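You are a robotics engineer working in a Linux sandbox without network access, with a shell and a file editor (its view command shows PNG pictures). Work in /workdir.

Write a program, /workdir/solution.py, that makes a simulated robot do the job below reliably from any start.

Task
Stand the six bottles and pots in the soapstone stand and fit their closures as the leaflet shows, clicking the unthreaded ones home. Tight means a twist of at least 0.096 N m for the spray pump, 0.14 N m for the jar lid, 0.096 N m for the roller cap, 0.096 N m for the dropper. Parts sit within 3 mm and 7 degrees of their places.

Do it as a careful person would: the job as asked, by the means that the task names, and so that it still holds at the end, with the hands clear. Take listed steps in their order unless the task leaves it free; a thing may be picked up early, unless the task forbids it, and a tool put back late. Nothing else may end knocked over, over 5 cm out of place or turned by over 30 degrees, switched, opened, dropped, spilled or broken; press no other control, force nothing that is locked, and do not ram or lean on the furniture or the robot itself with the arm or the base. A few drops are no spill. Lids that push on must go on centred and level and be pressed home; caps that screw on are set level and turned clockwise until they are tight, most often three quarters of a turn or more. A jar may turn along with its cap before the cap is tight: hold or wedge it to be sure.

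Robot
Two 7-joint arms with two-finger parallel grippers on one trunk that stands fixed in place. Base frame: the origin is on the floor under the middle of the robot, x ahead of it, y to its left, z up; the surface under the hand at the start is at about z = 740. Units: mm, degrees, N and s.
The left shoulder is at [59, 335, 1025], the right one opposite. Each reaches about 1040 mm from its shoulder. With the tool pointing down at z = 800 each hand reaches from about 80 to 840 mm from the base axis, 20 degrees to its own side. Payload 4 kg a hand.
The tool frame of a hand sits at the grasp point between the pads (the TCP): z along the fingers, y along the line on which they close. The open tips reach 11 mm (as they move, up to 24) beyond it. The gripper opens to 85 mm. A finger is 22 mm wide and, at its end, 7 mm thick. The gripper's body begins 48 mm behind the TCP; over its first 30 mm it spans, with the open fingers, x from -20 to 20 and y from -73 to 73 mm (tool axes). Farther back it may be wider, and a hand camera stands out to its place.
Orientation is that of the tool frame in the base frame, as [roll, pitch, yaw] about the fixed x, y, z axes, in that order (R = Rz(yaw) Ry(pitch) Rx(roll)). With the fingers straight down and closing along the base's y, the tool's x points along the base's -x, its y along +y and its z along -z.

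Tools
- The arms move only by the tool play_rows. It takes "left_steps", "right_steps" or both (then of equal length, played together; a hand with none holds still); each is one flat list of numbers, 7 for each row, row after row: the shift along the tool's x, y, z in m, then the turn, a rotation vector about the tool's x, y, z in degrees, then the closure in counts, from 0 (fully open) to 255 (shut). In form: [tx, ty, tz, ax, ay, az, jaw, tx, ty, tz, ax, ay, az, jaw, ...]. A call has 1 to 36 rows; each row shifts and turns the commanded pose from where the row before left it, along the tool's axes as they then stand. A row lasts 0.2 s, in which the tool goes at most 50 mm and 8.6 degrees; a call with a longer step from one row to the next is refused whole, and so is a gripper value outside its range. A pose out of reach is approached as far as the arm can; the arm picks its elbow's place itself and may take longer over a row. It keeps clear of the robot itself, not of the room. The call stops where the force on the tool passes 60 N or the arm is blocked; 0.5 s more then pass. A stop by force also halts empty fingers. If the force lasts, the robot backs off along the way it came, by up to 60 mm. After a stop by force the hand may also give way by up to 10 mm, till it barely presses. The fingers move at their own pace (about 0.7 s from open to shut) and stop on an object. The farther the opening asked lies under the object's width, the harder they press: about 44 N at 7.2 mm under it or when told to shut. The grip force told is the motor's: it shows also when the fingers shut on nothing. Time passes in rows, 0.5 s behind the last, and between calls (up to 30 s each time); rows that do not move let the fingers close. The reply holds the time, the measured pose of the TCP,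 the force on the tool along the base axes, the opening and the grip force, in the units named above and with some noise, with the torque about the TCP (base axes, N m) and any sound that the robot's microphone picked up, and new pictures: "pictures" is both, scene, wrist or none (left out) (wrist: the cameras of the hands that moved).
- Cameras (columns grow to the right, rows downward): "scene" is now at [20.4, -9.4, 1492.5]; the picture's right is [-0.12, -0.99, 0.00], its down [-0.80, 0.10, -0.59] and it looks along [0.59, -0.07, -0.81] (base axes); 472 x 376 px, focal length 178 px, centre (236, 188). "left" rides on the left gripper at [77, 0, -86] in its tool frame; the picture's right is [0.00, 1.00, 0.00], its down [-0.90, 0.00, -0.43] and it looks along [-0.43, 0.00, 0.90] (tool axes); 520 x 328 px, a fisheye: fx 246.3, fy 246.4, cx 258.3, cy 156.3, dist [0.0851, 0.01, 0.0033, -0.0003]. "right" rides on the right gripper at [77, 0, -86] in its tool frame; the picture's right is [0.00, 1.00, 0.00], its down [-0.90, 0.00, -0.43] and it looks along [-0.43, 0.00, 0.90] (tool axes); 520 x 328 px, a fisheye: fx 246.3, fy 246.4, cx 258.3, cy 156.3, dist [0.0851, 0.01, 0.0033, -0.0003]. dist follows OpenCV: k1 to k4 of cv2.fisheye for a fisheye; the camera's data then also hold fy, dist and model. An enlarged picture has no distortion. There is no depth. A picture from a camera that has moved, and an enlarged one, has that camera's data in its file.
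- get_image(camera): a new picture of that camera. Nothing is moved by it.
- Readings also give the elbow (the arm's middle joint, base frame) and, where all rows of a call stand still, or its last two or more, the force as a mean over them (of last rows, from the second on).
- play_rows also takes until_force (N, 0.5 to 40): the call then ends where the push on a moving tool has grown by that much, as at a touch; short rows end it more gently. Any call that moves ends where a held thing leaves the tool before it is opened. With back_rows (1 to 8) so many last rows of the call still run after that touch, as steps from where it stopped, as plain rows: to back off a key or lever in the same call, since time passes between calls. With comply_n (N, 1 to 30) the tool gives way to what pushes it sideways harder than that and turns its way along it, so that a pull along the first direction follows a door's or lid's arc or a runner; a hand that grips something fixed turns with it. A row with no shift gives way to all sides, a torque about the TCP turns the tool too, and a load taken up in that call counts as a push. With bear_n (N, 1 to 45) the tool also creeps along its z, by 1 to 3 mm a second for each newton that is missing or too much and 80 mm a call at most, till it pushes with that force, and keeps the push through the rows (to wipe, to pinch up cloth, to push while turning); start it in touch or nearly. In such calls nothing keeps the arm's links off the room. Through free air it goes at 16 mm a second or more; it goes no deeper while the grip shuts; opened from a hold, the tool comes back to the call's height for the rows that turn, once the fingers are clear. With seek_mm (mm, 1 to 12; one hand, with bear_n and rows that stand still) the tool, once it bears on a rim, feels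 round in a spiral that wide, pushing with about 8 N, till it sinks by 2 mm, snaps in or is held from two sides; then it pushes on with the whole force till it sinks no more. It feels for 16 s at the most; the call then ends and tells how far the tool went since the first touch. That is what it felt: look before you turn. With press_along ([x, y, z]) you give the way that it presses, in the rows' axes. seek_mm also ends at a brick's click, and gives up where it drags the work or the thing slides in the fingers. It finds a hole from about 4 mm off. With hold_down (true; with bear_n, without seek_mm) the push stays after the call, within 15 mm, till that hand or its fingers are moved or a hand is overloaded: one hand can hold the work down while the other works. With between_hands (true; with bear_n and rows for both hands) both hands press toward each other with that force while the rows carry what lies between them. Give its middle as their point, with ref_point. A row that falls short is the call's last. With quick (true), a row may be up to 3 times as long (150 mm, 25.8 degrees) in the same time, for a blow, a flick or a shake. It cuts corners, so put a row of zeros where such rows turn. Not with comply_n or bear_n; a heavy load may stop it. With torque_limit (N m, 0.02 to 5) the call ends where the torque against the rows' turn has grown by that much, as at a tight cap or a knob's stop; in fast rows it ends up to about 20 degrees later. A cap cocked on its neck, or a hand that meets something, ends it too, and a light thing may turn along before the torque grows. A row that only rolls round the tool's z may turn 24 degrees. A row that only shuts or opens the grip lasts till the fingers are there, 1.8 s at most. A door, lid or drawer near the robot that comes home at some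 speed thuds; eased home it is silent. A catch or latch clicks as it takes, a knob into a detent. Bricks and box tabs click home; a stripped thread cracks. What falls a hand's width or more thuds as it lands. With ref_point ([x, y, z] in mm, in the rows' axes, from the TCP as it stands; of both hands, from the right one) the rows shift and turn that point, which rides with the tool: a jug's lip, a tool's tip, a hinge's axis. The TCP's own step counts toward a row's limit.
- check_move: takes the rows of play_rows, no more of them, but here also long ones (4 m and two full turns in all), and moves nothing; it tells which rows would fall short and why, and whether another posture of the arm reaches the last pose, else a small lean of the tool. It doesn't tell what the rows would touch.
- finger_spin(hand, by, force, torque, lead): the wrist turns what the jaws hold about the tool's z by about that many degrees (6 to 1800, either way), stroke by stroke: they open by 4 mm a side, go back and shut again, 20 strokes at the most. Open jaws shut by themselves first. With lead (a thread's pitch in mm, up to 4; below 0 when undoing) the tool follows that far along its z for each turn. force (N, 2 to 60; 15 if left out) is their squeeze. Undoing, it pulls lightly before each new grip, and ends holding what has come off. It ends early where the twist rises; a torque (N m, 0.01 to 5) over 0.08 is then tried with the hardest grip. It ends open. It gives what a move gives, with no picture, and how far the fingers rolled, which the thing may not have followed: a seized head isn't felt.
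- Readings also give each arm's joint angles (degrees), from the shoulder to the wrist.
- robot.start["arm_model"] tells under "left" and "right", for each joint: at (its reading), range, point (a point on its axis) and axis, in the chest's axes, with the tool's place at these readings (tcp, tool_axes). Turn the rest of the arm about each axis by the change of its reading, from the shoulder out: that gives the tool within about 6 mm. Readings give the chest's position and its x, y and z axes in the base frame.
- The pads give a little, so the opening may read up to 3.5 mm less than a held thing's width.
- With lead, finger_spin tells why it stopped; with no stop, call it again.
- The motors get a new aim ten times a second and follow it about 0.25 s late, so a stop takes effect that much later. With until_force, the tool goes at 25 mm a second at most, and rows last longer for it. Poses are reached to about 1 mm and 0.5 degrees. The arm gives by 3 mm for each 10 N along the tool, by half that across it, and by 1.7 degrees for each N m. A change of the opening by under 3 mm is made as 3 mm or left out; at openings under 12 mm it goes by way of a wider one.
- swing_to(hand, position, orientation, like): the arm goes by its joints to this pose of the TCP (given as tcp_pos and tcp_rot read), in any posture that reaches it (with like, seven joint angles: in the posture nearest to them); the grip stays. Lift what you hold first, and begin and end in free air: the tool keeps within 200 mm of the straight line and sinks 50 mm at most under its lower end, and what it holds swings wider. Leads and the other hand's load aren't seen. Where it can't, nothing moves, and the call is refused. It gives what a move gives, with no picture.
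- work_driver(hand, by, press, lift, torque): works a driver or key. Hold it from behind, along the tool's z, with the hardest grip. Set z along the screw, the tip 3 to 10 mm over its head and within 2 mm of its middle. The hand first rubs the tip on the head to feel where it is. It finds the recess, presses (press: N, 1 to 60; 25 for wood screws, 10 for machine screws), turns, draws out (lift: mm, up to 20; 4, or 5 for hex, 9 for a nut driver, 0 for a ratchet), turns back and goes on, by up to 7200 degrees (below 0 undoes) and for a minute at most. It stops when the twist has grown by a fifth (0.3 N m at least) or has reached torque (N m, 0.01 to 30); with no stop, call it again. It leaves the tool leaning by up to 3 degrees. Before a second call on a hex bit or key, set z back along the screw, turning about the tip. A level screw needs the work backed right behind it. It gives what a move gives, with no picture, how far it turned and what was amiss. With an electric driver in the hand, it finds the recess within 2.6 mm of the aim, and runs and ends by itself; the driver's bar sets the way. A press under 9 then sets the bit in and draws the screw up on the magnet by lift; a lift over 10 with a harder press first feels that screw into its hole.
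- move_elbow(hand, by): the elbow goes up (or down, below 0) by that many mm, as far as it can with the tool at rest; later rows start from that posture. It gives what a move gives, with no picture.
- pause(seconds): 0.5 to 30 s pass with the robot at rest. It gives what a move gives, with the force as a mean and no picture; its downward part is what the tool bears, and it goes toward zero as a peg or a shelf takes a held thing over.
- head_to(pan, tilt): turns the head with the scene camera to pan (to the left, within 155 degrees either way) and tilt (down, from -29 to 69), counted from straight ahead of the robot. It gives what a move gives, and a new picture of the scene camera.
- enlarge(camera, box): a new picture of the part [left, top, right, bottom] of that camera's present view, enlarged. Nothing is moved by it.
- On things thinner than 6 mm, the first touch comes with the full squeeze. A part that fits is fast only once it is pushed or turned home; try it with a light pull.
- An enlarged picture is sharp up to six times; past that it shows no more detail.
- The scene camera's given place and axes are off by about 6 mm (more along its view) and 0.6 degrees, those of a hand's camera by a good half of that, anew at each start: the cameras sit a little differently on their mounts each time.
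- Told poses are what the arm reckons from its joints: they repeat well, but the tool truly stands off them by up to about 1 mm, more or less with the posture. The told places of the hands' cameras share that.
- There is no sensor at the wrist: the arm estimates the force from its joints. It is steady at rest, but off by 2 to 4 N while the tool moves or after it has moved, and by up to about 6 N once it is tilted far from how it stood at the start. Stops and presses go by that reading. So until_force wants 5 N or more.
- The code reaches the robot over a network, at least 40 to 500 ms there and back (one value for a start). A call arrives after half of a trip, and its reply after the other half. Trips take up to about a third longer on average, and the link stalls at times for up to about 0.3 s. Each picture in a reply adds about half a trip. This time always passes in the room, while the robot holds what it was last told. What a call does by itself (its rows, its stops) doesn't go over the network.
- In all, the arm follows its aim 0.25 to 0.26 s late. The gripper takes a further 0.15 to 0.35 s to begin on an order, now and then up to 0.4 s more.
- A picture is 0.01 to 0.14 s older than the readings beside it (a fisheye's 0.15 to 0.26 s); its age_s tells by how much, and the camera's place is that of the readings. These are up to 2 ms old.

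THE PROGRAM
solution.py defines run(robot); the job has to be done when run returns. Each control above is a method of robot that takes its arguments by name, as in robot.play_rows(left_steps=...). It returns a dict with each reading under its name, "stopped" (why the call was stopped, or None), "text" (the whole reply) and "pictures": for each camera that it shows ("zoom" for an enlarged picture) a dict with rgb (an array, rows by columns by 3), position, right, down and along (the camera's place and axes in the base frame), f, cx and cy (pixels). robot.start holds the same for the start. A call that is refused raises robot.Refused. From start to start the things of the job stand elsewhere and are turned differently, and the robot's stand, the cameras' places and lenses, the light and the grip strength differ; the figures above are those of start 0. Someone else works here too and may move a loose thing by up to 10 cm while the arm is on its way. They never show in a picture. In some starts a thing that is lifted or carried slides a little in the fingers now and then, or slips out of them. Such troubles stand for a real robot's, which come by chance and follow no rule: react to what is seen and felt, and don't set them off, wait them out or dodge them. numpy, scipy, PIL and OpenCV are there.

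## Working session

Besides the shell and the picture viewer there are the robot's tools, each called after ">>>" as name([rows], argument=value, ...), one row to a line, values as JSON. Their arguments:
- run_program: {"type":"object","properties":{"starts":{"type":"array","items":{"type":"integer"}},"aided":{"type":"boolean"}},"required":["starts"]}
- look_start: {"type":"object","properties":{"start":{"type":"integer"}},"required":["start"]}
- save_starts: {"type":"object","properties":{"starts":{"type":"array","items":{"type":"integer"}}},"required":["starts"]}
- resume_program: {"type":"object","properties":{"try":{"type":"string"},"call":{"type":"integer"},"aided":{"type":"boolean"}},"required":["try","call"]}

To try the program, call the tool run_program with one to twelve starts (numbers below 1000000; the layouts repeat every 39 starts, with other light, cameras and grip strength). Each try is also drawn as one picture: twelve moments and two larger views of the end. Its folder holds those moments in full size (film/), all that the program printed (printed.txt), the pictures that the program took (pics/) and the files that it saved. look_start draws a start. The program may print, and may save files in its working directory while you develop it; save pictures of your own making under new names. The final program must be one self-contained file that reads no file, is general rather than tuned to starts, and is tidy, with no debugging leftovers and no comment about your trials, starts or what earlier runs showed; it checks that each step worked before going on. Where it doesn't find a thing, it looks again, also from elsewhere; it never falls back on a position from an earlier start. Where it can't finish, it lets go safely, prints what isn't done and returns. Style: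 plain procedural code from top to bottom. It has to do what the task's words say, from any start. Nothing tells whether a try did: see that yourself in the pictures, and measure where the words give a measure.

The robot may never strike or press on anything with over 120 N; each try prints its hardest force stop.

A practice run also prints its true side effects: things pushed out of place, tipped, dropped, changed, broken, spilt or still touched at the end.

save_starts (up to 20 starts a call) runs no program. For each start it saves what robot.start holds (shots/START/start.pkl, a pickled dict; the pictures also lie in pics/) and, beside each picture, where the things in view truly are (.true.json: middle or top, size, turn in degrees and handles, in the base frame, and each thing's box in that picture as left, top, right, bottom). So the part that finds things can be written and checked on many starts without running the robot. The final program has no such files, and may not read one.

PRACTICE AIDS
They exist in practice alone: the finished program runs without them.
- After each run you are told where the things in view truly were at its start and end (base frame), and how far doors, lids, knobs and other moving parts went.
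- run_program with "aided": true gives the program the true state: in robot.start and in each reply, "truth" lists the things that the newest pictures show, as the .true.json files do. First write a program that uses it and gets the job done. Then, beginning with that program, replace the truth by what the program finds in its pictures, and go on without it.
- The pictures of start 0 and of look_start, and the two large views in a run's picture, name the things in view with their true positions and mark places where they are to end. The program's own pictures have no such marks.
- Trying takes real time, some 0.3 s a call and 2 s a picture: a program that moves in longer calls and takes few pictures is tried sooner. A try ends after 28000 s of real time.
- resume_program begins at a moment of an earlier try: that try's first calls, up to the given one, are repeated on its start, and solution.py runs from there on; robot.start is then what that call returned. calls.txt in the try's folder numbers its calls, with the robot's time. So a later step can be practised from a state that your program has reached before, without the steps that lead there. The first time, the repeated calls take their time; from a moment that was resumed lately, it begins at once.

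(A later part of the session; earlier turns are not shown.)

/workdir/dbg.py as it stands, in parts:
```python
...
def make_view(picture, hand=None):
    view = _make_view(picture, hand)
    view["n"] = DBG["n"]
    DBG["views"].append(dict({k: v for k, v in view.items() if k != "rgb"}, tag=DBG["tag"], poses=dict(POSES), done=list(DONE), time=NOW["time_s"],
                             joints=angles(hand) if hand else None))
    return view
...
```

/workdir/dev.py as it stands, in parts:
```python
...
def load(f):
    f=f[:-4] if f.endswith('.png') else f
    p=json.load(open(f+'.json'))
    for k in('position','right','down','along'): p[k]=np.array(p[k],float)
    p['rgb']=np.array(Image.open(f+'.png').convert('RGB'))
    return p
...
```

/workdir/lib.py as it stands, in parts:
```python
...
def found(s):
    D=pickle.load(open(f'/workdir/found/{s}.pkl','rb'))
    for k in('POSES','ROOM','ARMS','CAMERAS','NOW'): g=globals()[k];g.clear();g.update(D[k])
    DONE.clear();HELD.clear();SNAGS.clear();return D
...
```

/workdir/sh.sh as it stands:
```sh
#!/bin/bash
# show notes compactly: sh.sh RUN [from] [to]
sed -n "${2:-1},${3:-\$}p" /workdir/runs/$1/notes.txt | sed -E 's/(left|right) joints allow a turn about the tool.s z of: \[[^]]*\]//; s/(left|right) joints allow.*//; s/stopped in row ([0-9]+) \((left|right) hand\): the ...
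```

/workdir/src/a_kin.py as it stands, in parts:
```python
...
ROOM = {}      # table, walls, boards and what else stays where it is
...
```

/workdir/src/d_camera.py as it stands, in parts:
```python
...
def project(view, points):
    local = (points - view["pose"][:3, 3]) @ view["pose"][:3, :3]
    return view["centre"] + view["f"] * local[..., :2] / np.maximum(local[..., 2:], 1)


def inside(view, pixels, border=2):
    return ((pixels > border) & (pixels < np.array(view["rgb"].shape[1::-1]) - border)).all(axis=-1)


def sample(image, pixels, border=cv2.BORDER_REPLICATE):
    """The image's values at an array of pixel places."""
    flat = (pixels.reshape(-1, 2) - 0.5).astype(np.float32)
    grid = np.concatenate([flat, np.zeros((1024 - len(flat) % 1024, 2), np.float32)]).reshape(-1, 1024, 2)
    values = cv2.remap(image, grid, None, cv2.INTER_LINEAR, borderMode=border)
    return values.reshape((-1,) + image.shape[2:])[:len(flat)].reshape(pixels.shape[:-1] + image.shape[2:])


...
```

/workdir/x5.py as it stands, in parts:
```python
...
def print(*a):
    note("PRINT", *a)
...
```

>>> run_program(starts=[4,5,20], aided=true)

```text
start 4: the program ran to its end; ended at 12 s after 4 calls; force stops 0; side effects: none; picture: runs/020_start4/film.png
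truly, at the start (base frame, mm): soapstone stand middle [580.0, -101.0, 751.0], turned -89.0 degrees; rose water bottle middle [816.0, 201.0, 758.0], turned 84.0 degrees; roller bottle middle [432.0, 318.0, 776.0], turned -19.0 degrees; almond oil bottle middle [599.0, -604.0, 756.0], turned -100.0 degrees; cream jar middle [603.0, 194.0, 767.0], turned 138.0 degrees; kohl pot middle [761.0, -408.0, 770.0], turned -91.0 degrees; powder shaker middle [438.0, -417.0, 771.0], turned 32.0 degrees; inner disc middle [685.0, 202.0, 757.0], turned -10.0 degrees; spray pump middle [765.0, 268.0, 762.0], turned -57.0 degrees; spray nozzle middle [591.0, 361.0, 747.0], turned -64.0 degrees; spray cap middle [707.0, -8.0, 753.0], turned 39.0 degrees; jar lid middle [650.0, 104.0, 762.0], turned -176.0 degrees; roller ball insert middle [435.0, 262.0, 748.0], turned -64.0 degrees; roller cap middle [420.0, 193.0, 752.0], turned 176.0 degrees; dropper middle [683.0, -468.0, 763.0], turned -63.0 degrees; sifter middle [539.0, -417.0, 757.0], turned -94.0 degrees
truly, at the end (base frame, mm): soapstone stand middle [580.0, -101.0, 751.0], turned -89.0 degrees; rose water bottle middle [816.0, 201.0, 758.0], turned 84.0 degrees; roller bottle middle [432.0, 318.0, 776.0], turned -19.0 degrees; almond oil bottle middle [599.0, -604.0, 756.0], turned -100.0 degrees; cream jar middle [603.0, 194.0, 767.0], turned 138.0 degrees; kohl pot middle [761.0, -408.0, 770.0], turned -91.0 degrees; powder shaker middle [438.0, -417.0, 771.0], turned 32.0 degrees; inner disc middle [685.0, 202.0, 757.0], turned -10.0 degrees; spray pump middle [765.0, 268.0, 762.0], turned -57.0 degrees; spray nozzle middle [591.0, 361.0, 747.0], turned -64.0 degrees; spray cap middle [707.0, -8.0, 753.0],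 turned 39.0 degrees; jar lid middle [650.0, 104.0, 762.0], turned -176.0 degrees; roller ball insert middle [435.0, 262.0, 748.0], turned -64.0 degrees; roller cap middle [420.0, 193.0, 752.0], turned 176.0 degrees; dropper middle [683.0, -468.0, 763.0], turned -63.0 degrees; sifter middle [539.0, -417.0, 757.0], turned -94.0 degrees

start 5: the program ran to its end; ended at 12 s after 4 calls; force stops 0; side effects: none; picture: runs/020_start5/film.png
truly, at the start (base frame, mm): soapstone stand middle [579.0, -122.0, 751.0], turned 17.0 degrees; rose water bottle middle [597.0, 158.0, 793.0], turned 140.0 degrees; roller bottle middle [475.0, 285.0, 786.0], turned 180.0 degrees; almond oil bottle middle [688.0, -445.0, 784.0], turned -137.0 degrees; cream jar middle [567.0, 305.0, 767.0], turned 126.0 degrees; kohl pot middle [721.0, -357.0, 770.0], turned 75.0 degrees; powder shaker middle [421.0, -436.0, 771.0], turned -150.0 degrees; inner disc middle [658.0, 334.0, 754.0], turned -91.0 degrees; spray pump middle [689.0, 234.0, 762.0], turned 175.0 degrees; spray nozzle middle [631.0, 236.0, 757.0], turned -177.0 degrees; spray cap middle [678.0, 33.0, 753.0], turned -142.0 degrees; jar lid middle [590.0, 71.0, 762.0], turned 149.0 degrees; roller ball insert middle [431.0, 86.0, 748.0], turned -106.0 degrees; roller cap middle [411.0, 129.0, 752.0], turned 157.0 degrees; dropper middle [693.0, -524.0, 763.0], turned 55.0 degrees; sifter middle [498.0, -530.0, 757.0], turned 33.0 degrees
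truly, at the end (base frame, mm): soapstone stand middle [579.0, -122.0, 751.0], turned 17.0 degrees; rose water bottle middle [597.0, 158.0, 793.0], turned 140.0 degrees; roller bottle middle [475.0, 285.0, 786.0], turned 180.0 degrees; almond oil bottle middle [688.0, -445.0, 784.0], turned -137.0 degrees; cream jar middle [567.0, 305.0, 767.0], turned 126.0 degrees; kohl pot middle [721.0, -357.0, 770.0], turned 75.0 degrees; powder shaker middle [421.0, -436.0, 771.0], turned -150.0 degrees; inner disc middle [658.0, 334.0, 754.0], turned -91.0 degrees; spray pump middle [689.0, 234.0, 762.0], turned 175.0 degrees; spray nozzle middle [631.0, 236.0, 757.0], turned -177.0 degrees; spray cap middle [678.0, 33.0, 753.0], turned -142.0 degrees; jar lid middle [590.0, 71.0, 762.0], turned 149.0 degrees; roller ball insert middle [431.0, 86.0, 748.0], turned -106.0 degrees; roller cap middle [411.0, 129.0, 752.0], turned 157.0 degrees; dropper middle [693.0, -524.0, 763.0], turned 55.0 degrees; sifter middle [498.0, -530.0, 757.0], turned 33.0 degrees

start 20: the program ran to its end; ended at 11 s after 4 calls; force stops 0; side effects: none; picture: runs/020_start20/film.png
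truly, at the start (base frame, mm): soapstone stand middle [669.0, -109.0, 751.0], turned -3.0 degrees; rose water bottle middle [692.0, 329.0, 793.0], turned -77.0 degrees; roller bottle middle [481.0, 270.0, 776.0], turned 109.0 degrees; almond oil bottle middle [710.0, -421.0, 784.0], turned 147.0 degrees; cream jar middle [708.0, 163.0, 767.0], turned 74.0 degrees; kohl pot middle [765.0, -320.0, 770.0], turned 65.0 degrees; powder shaker middle [596.0, -268.0, 781.0], turned 36.0 degrees; inner disc middle [677.0, 265.0, 757.0], turned 6.0 degrees; spray pump middle [610.0, 264.0, 762.0], turned -144.0 degrees; spray nozzle middle [827.0, 194.0, 747.0], turned 90.0 degrees; spray cap middle [785.0, 140.0, 763.0], turned -122.0 degrees; jar lid middle [762.0, 60.0, 752.0], turned -162.0 degrees; roller ball insert middle [489.0, 194.0, 748.0], turned -51.0 degrees; roller cap middle [527.0, 399.0, 755.0], turned 92.0 degrees; dropper middle [614.0, -356.0, 762.0], turned -36.0 degrees; sifter middle [481.0, -448.0, 747.0], turned 109.0 degrees
truly, at the end (base frame, mm): soapstone stand middle [669.0, -109.0, 751.0], turned -3.0 degrees; rose water bottle middle [692.0, 329.0, 793.0], turned -77.0 degrees; roller bottle middle [481.0, 270.0, 776.0], turned 109.0 degrees; almond oil bottle middle [710.0, -421.0, 784.0], turned 147.0 degrees; cream jar middle [708.0, 163.0, 767.0], turned 74.0 degrees; kohl pot middle [765.0, -320.0, 770.0], turned 65.0 degrees; powder shaker middle [596.0, -268.0, 781.0], turned 36.0 degrees; inner disc middle [677.0, 265.0, 757.0], turned 6.0 degrees; spray pump middle [610.0, 264.0, 762.0], turned -144.0 degrees; spray nozzle middle [827.0, 194.0, 747.0], turned 90.0 degrees; spray cap middle [785.0, 140.0, 763.0], turned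 -122.0 degrees; jar lid middle [762.0, 60.0, 752.0], turned -162.0 degrees; roller ball insert middle [489.0, 194.0, 748.0], turned -51.0 degrees; roller cap middle [527.0, 399.0, 755.0], turned 92.0 degrees; dropper middle [614.0, -356.0, 762.0], turned -36.0 degrees; sifter middle [481.0, -448.0, 747.0], turned 109.0 degrees
```

```bash
cd /workdir; python3 - <<'E'
import pickle,numpy as np
from PIL import Image
rows=[np.hstack([r['rgb'] for r in pickle.load(open(f'runs/020_start{s}/heads.pkl','rb'))]) for s in (4,5,20)]
Image.fromarray(np.vstack(rows)).save('/tmp/a.png')
E
```

```text
(no output)
```

View /tmp/a.png

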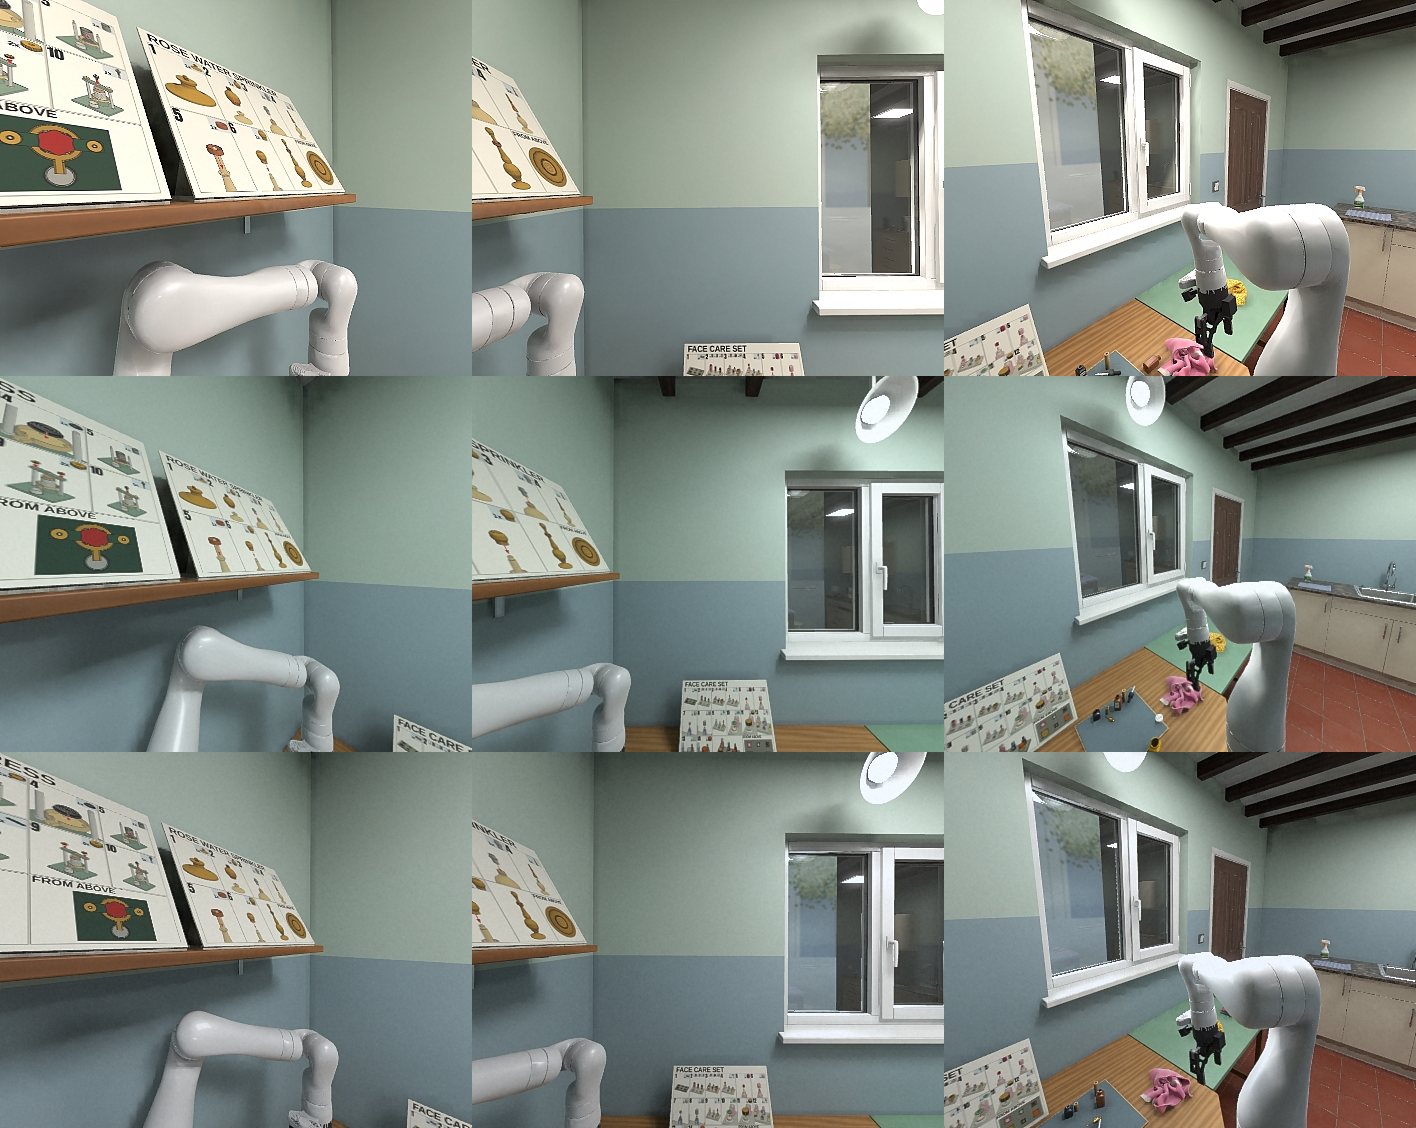

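```bash
cd /workdir; cat > t56.py <<'E'
exec(open('lib.py').read())
out=[]
for s in (4,5,20):
    R=pickle.load(open(f'runs/020_start{s}/heads.pkl','rb'))
    try: found(s);wy=ROOM['high'][1];wx=ROOM['high'][0]
    except Exception as e: wy,wx=476,960
    v=make_view(R[0]);print(s,'cam',v['pose'][:3,3].round(),v['pose'][:3,2].round(2),'wall',wx,wy)
    if s==20: continue
    # rectify on planes parallel to the left wall and the back wall
    for yy in (wy,wy-100):
        X,Z=np.meshgrid(np.arange(0,1000,2),np.arange(1700,1300,-2));P=np.dstack([X,np.full(X.shape,yy),Z]);px=project(v,P)
        im=np.zeros(X.shape+(3,),'u1');m=inside(v,px);im[m]=sample(v['rgb'],px[m]);im[::50]=(255,0,0);im[:,::50]//=2;out.append(im)
    v=make_view(R[1])
    Y,Z=np.meshgrid(np.arange(600,-1400,-4),np.arange(1700,900,-4));P=np.dstack([np.full(Y.shape,wx),Y,Z]);px=project(v,P)
    im=np.zeros(Y.shape+(3,),'u1');m=inside(v,px);im[m]=sample(v['rgb'],px[m]);im[::25]=(255,0,0);im[:,::25]//=2;out.append(im)
Image.fromarray(np.vstack([np.hstack(out[:3]),np.hstack(out[3:])])).save('/tmp/a.png')
E
python3 t56.py
```

```text
4 cam [  12.   68. 1580.] [ 0.71  0.71 -0.  ] wall 988 476
5 cam [  12.   68. 1580.] [0.71 0.71 0.  ] wall 964 492
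20 cam [  12.   68. 1580.] [0.71 0.71 0.  ] wall 960 476
```

View /tmp/a.png

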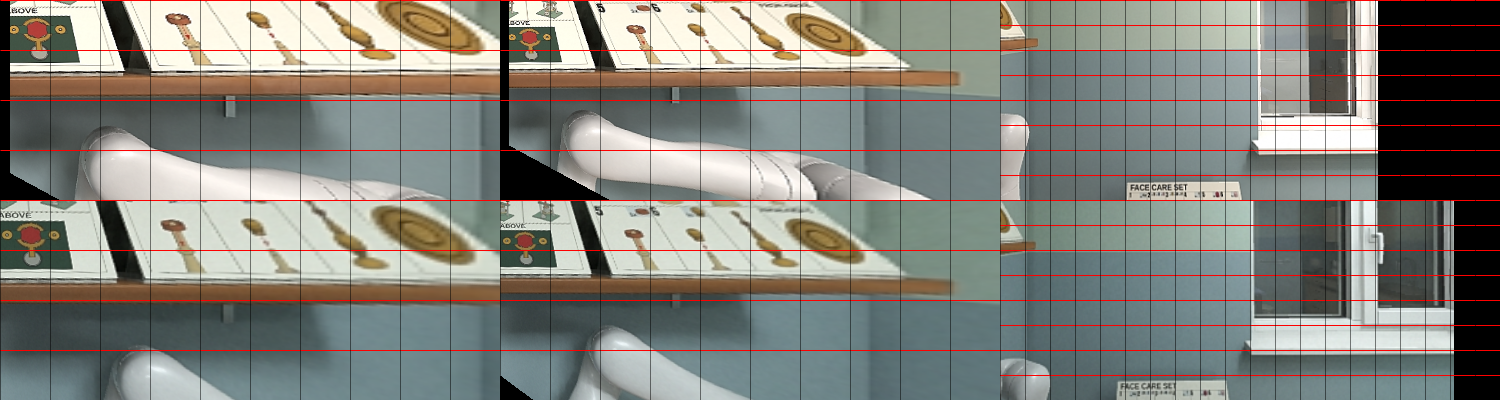

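```bash
cd /workdir; f(){ W=110 ./sh.sh 017_start$1 | awk -v a=$2 -v b=$3 '$1>=a && $1<=b' | grep -E "press|down|heard|plan|seated|grip" | cut -d' ' -f1,4- ; }; echo disc1; f 1 70 135; echo disc12; f 12 135 156; echo sifter2; f 2 60 80; echo kohl17; f 17 60 126; echo kohl11; f 11 160 185
```

```text
disc1
72 plan inner disc l c5.7 w12 pl13 pick0 put0 tipz6 None
78 grip inner disc 11.60 12.00 43.00 (2.70 -1.00 -2.40)
86 down [-0.08 0.41 1.31] [-0.3 -1.9 -1.3] 12.00 False
87 press 9 [0.3 -0.1 -0.2] [-3.6 1.2 10.3] False
88 press 15 [0.2 0. -0.2] [-3.7 2. 14.4] False
89 press 22 [0.2 0. -0.2] [-4.4 2.9 21.3] False
90 press 30 [0.1 0. -0.4] [-4.6 4.5 29. ] False
91 press 38 [0.4 -0.4 -1.7] [-6.5 5.5 36.8] False
92 press 45 [0.4 -0.5 -4. ] [-3.4 2. 41.5] False
93 press 45 [0.3 -0.5 -4. ] [-3. 2.1 44.2] False
94 press 22.50 [0.1 -0.3 -3.9] [5.2 -5.6 22.8] False
95 press 5 [-1.4 1.7 -3.8] [5.3 -7.6 5.1] False
96 press 5 [-1.1 1.4 -3.9] [-0.6 -1.9 6.8] False
96 pressed [-0.93 1.69 -2.59] [-0.6 -1.9 6.8] 12.00 False
108 seated inner disc 0.73 (2.59 1.30 0.97) 
112 press 9 [0.4 -0.4 0.1] [0.9 -0.7 8.7] False
113 press 15 [0.4 -0.4 0. ] [0.8 -0.9 13.5] False
114 press 22 [0.6 -0.5 0. ] [-2. 1.3 22.4] False
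115 press 30 [0.6 -0.5 -0.1] [-2.7 1.7 27.9] False
116 press 38 [0.7 -0.7 -0.2] [-4.6 4. 37.7] False
117 press 45 [0.7 -0.7 -0.3] [-4.5 2.2 42.6] False
118 press 45 [0.7 -0.7 -0.3] [-2.9 2.1 44.4] False
119 press 22.50 [0.5 -0.5 0. ] [5.2 -4.6 23.6] False
120 press 5 [-3.2 1.8 0.1] [4.1 -4.3 7.9] False
121 press 5 [-2.8 1.6 0. ] [1.3 -1.5 7.6] False
133 seated inner disc 0.70 (2.45 1.73 0.14) 
disc12
143 down [-0.03 0.46 1.29] [-1. 0.8 2. ] 11.90 False
144 press 9 [0. 0.1 -0.1] [-3.7 -0.6 8.6] False
145 press 15 [-0.1 0. -0.3] [-4.1 -0.4 13.6] False
146 press 22 [-0.1 0.1 -0.3] [-7.5 -1.7 22. ] False
147 press 30 [-0.2 0.1 -0.3] [-7.8 -2.2 29.2] False
148 press 38 [0.2 0.3 -2. ] [-9.8 -3.2 35.7] False
149 press 45 [0.2 0.4 -2.3] [-11.3 -3.4 44.8] False
150 press 45 [0.2 0.4 -2.3] [-9.6 -2.5 44.1] False
151 press 22.50 [0. 0.2 -2.2] [1.3 2.1 23.1] False
152 press 5 [-1.9 -1.1 -1.8] [5.4 4.4 7.3] False
153 press 5 [-1.7 -1. -2. ] [1.9 0.2 5.2] False
153 pressed [-1.44 -0.36 -0.72] [1.9 0.2 5.2] 11.90 False
sifter2
62 grip sifter 34.00 33.30 16.80 (-0.40 0.30 -0.90)
70 down [0.57 -0.14 1.48] [-1.7 -0.7 -0.5] 33.30 False
71 press 9 [0.2 0.3 -0.3] [-3. -2.6 10.8] False
72 press 15 [0.4 0.3 -0.8] [-3.3 -1.7 14.2] False
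74 press 22 [0.5 0.3 -0.9] [-3.9 -2. 21.1] False
75 press 30 [0.4 0.2 -1.2] [-4.3 -2.5 30.1] False
76 press 38 [0. 0. -9.3] [-3.2 -0.6 25.3] False
77 press 19.00 [-0.1 -0.1 -9.3] [-1.4 0.7 17.6] False
78 press 5 [-0.8 -0.1 -9.1] [0.5 1.1 4.6] False
79 press 5 [-0.9 -0.3 -9.1] [-0.1 1.4 4.8] False
79 pressed [-0.19 -0.39 -7.62] [-0.1 1.4 4.8] 33.30 False
kohl17
61 grip kohl stick 14.40 14.50 37.10 (0.40 -1.90 1.00)
77 down [-0.75 0.62 3.11] [-1.2 0. 0.4] 14.50 False
78 press 9 [0.2 0.1 -0.2] [-1.6 -1.7 8.1] False
79 press 15 [0.3 0. -0.4] [-2.4 -1.3 14.2] False
80 press 22 [0.5 0. -0.8] [-2.3 -2.7 22.3] False
81 press 30 [0.6 0. -1. ] [-3.5 -3.8 29.5] False
82 press 38 [0.6 -0.1 -1.2] [-2.8 -3.4 37.6] False
83 press 45 [0.2 -0.2 -1.5] [-2.2 -4.2 44.7] False
84 press 45 [0.2 -0.2 -1.5] [-2.1 -4.1 44.8] False
85 press 22.50 [0. 0.2 -1. ] [0.6 0.9 20.9] False
86 press 5 [-1.4 -0.9 -0.4] [1.2 1.5 6.1] False
87 press 5 [-1.2 -0.8 -0.4] [-1.1 -0.8 5. ] False
87 pressed [-1.89 -0.31 2.63] [-1.1 -0.8 5. ] 14.50 False
99 seated kohl stick 0.45 (1.74 1.59 0.30) 
106 press 9 [1. 0.4 -0.5] [-1.4 -2.2 10.5] False
107 press 15 [1.1 0.3 -0.7] [-1.8 -2.2 14.7] False
108 heard: snap
108 press 22 [1. 0.2 -2. ] [-1.2 -2.4 19.8] True
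109 press 11.00 [0.6 -0.2 -2. ] [2.9 0.2 11.3] True
110 press 5 [0.4 -0.2 -1.8] [5. 0.4 4.5] True
111 press 5 [0.4 -0.2 -1.8] [5. 0.4 4.6] True
123 seated kohl stick 0.51 (1.30 0.04 0.35) 
kohl11
166 down [0.5 -0.36 2.46] [-0.9 0.9 2.4] 14.10 False
167 press 9 [0.3 0.3 -0.2] [-2.2 0.3 9. ] False
168 press 15 [0.4 0.2 -0.4] [-3.1 0.6 14.1] False
169 press 22 [0.5 0.2 -0.6] [-3.1 -0.2 21. ] False
170 heard: snap
170 press 30 [-0.1 0.1 -2.1] [-2.4 -0.4 28.5] True
171 press 15.00 [-0.3 0.1 -1.9] [0. 1.9 14.2] True
172 press 5 [-0.5 -0.2 -1.7] [1.2 3. 5.4] True
173 press 5 [-0.4 -0.1 -1.7] [0.1 2.4 6. ] True
173 pressed [0.15 -0.1 0.87] [0.1 2.4 6. ] 14.10 True
184 seated kohl stick 0.44 (0.84 -0.08 0.71) 
```

```bash
cd /workdir; W=150 ./sh.sh 017_start1 | awk '$1<=48' | cut -d' ' -f1,4-; awk '$1>=17 && $1<=23' runs/017_start1/trace.txt | cut -c1-220; echo; W=150 ./sh.sh 017_start4 | awk '$1>=205' | cut -d' ' -f1,4- | grep -v "REFUSED\|PRINT"; for s in 15 5 7 13 16 2; do W=110 ./sh.sh 017_start$s | grep -E "press [0-9]+ .* True" | awk -v s=$s 'BEGIN{p=-9} {if($1>p+5) printf "%s:%s@%s ",s,$1,$5; p=$1}'; done
```

```text
14 inspect cream jar 0.85 <[577.7 295.3 749.9] t0.1> (0.85 0.85)
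14 plan cream jar l c4.6 w42 pl13 pick10 put10 tipz24 None
18 last look cream jar 0.74 [-0.03 -0.15 0.06] [0.01 0.21 0.03]
22 SETBACK cream jar the fingers met something on the way to the cream jar
22 PRINT Setback: the fingers met something on the way to the cream jar.
35 inspect cream jar 0.88 <[577.9 295.3 750. ] t0.0> (0.88 0.88)
35 plan cream jar l c4.7 w42 pl13 pick10 put10 tipz24 None
39 last look cream jar 0.74 [-0.38 0.01 -0.11] [-0.18 -0.01 -0.06]
40 arrive [-0.47 0.5 0.18] [0.37 0.22 0.27]
41 grip cream jar 42.40 41.30 17.40 (0.70 -3.30 -0.10)
44 hold cream jar 0.70 0.70 [-0.26 -0.29 -0.03] [-0.09 -0.7 -0.03] 41.30
47 hold cream jar 0.55 0.55 [-0.14 0.15 -0.16] [-0.02 -0.19 -0.03] 41.30
47 seat cream jar (0.79 0.25) [-0.21 -0.83 0.06] [0. 0. -0.19]
19 42.3 play l {'until_force': 9} [582.2 297.1 794.2] F[ 0.8 -1.1 -1.3] w55.2/55 g0.0 
20 43.1 play l  [582.9 296.9 793.3] F[-0.5 -0.6 -0.7] w55.2/55 g0.0 
21 44.0 play l  [582.9 296.9 793.4] F[-0.5 -0.6 -0.8] w55.2/55 g0.1 
22 47.1 play l {'until_force': 20} [588.4 299.8 839.8] F[ 0.7 -1.3 -3.1] w55.2/55 g0.0 
23 50.7 play l {'until_force': 15} [588.9 299.9 899.5] F[-1.  -2.1 -1.7] w55.2/55 g0.1 

216 inspect spray nozzle 0.72 <[590.7 361.6 754.4] t180.0> (0.72 0.72)
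216 plan spray nozzle l c7.4 w15 pl13 pick50 put20 tipz3
223 last look spray nozzle 0.38 [0.23 0.71 0.22] [-0. 0.02 -0. ]
224 arrive [-0.42 0.07 -0.59] [0.28 -0.07 -0.01]
225 grip spray nozzle 15.00 14.90 40.80 (-0.90 -0.80 -0.10)
228 hold spray nozzle 0.28 0.28 [0.03 0.01 0.02] [0. 0.02 -0. ] 14.90
233 SETBACK spray nozzle the left hand has no free way to [513. 277. 805.]
238 hold spray nozzle 0.28 0.28 [0.25 -0.01 0.14] [-0.01 -0.02 0.01] 14.90
240 put down True [-0.32 0.04 -0.02]
256 inspect spray nozzle 0.64 <[590.1 361.7 754.1] t180.0> (0.64 0.64)
256 plan spray nozzle l c8.0 w15 pl13 pick50 put20 tipz3
262 last look spray nozzle 0.50 [0.02 0.26 -0.01] [0.01 -0.03 -0. ]
263 arrive [-0.04 1.22 0.22] [0.21 0.07 0. ]
264 grip spray nozzle 15.00 14.90 40.70 (0.80 -0.80 0.30)
267 hold spray nozzle 0.32 0.32 [-0.16 -0.15 -0.13] [-0. 0.03 -0. ] 14.90
272 hold spray nozzle 0.30 0.30 [-0.28 0.26 -0.14] [0. 0.16 0. ] 14.90
274 put down True [-0.14 0.47 -0.14]
290 inspect spray nozzle 0.71 <[515. 283. 757.9] t90.0> (-0.16 0.71)
290 plan spray nozzle l c9.4 w15 pl13 pick15 put55 tipz11
294 last look spray nozzle 0.52 [0.04 0.03 -0.03] [-0.03 0.01 -0. ]
295 arrive [0.2 -0.35 0.62] [0.01 0.01 0.02]
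298 SETBACK spray nozzle the jaws closed to 0 mm on 15 mm
311 inspect spray nozzle -0.43 <[520.6 273.1 757.5] t90.0> (-0.43 -0.43)
326 hunt spray nozzle <[541.3 232.5 757.6] t90.0> ()
339 inspect spray nozzle 0.72 <[541.1 232.4 757.5] t90.0> (0.72 0.72)
339 plan spray nozzle l c8.5 w15 pl13 pick15 put55 tipz11
343 last look spray nozzle 0.52 [-0.05 -0.39 0. ] [-0.01 0.01 -0. ]
344 arrive [-0.51 0.24 -0.27] [-0.08 0.12 0.07]
345 grip spray nozzle 15.00 14.90 41.00 (-1.40 0.80 -1.20)
348 hold spray nozzle 0.35 0.35 [-0.15 -0.22 -0.05] [0. -0.04 0. ] 14.90
353 hold spray nozzle 0.36 0.36 [0.78 -0.16 0.66] [0. -0.12 0.01] 14.90
355 put down True [-0.28 0.02 -0.61]
369 inspect spray nozzle 0.80 <[535.9 285.7 750. ] t0.0> (0.80 0.80)
369 plan spray nozzle l c4.3 w15 pl13 pick10 put10 tipz7 None
373 last look spray nozzle 0.57 [0.01 -0.29 -0.03] [-0.01 0. -0. ]
377 SETBACK spray nozzle the fingers met something on the way to the spray nozzle
15:132@15 5:181@30 5:228@30 7:114@15 13:119@22 13:195@22 16:213@30 16:260@30 2:98@30 2:239@22 
```

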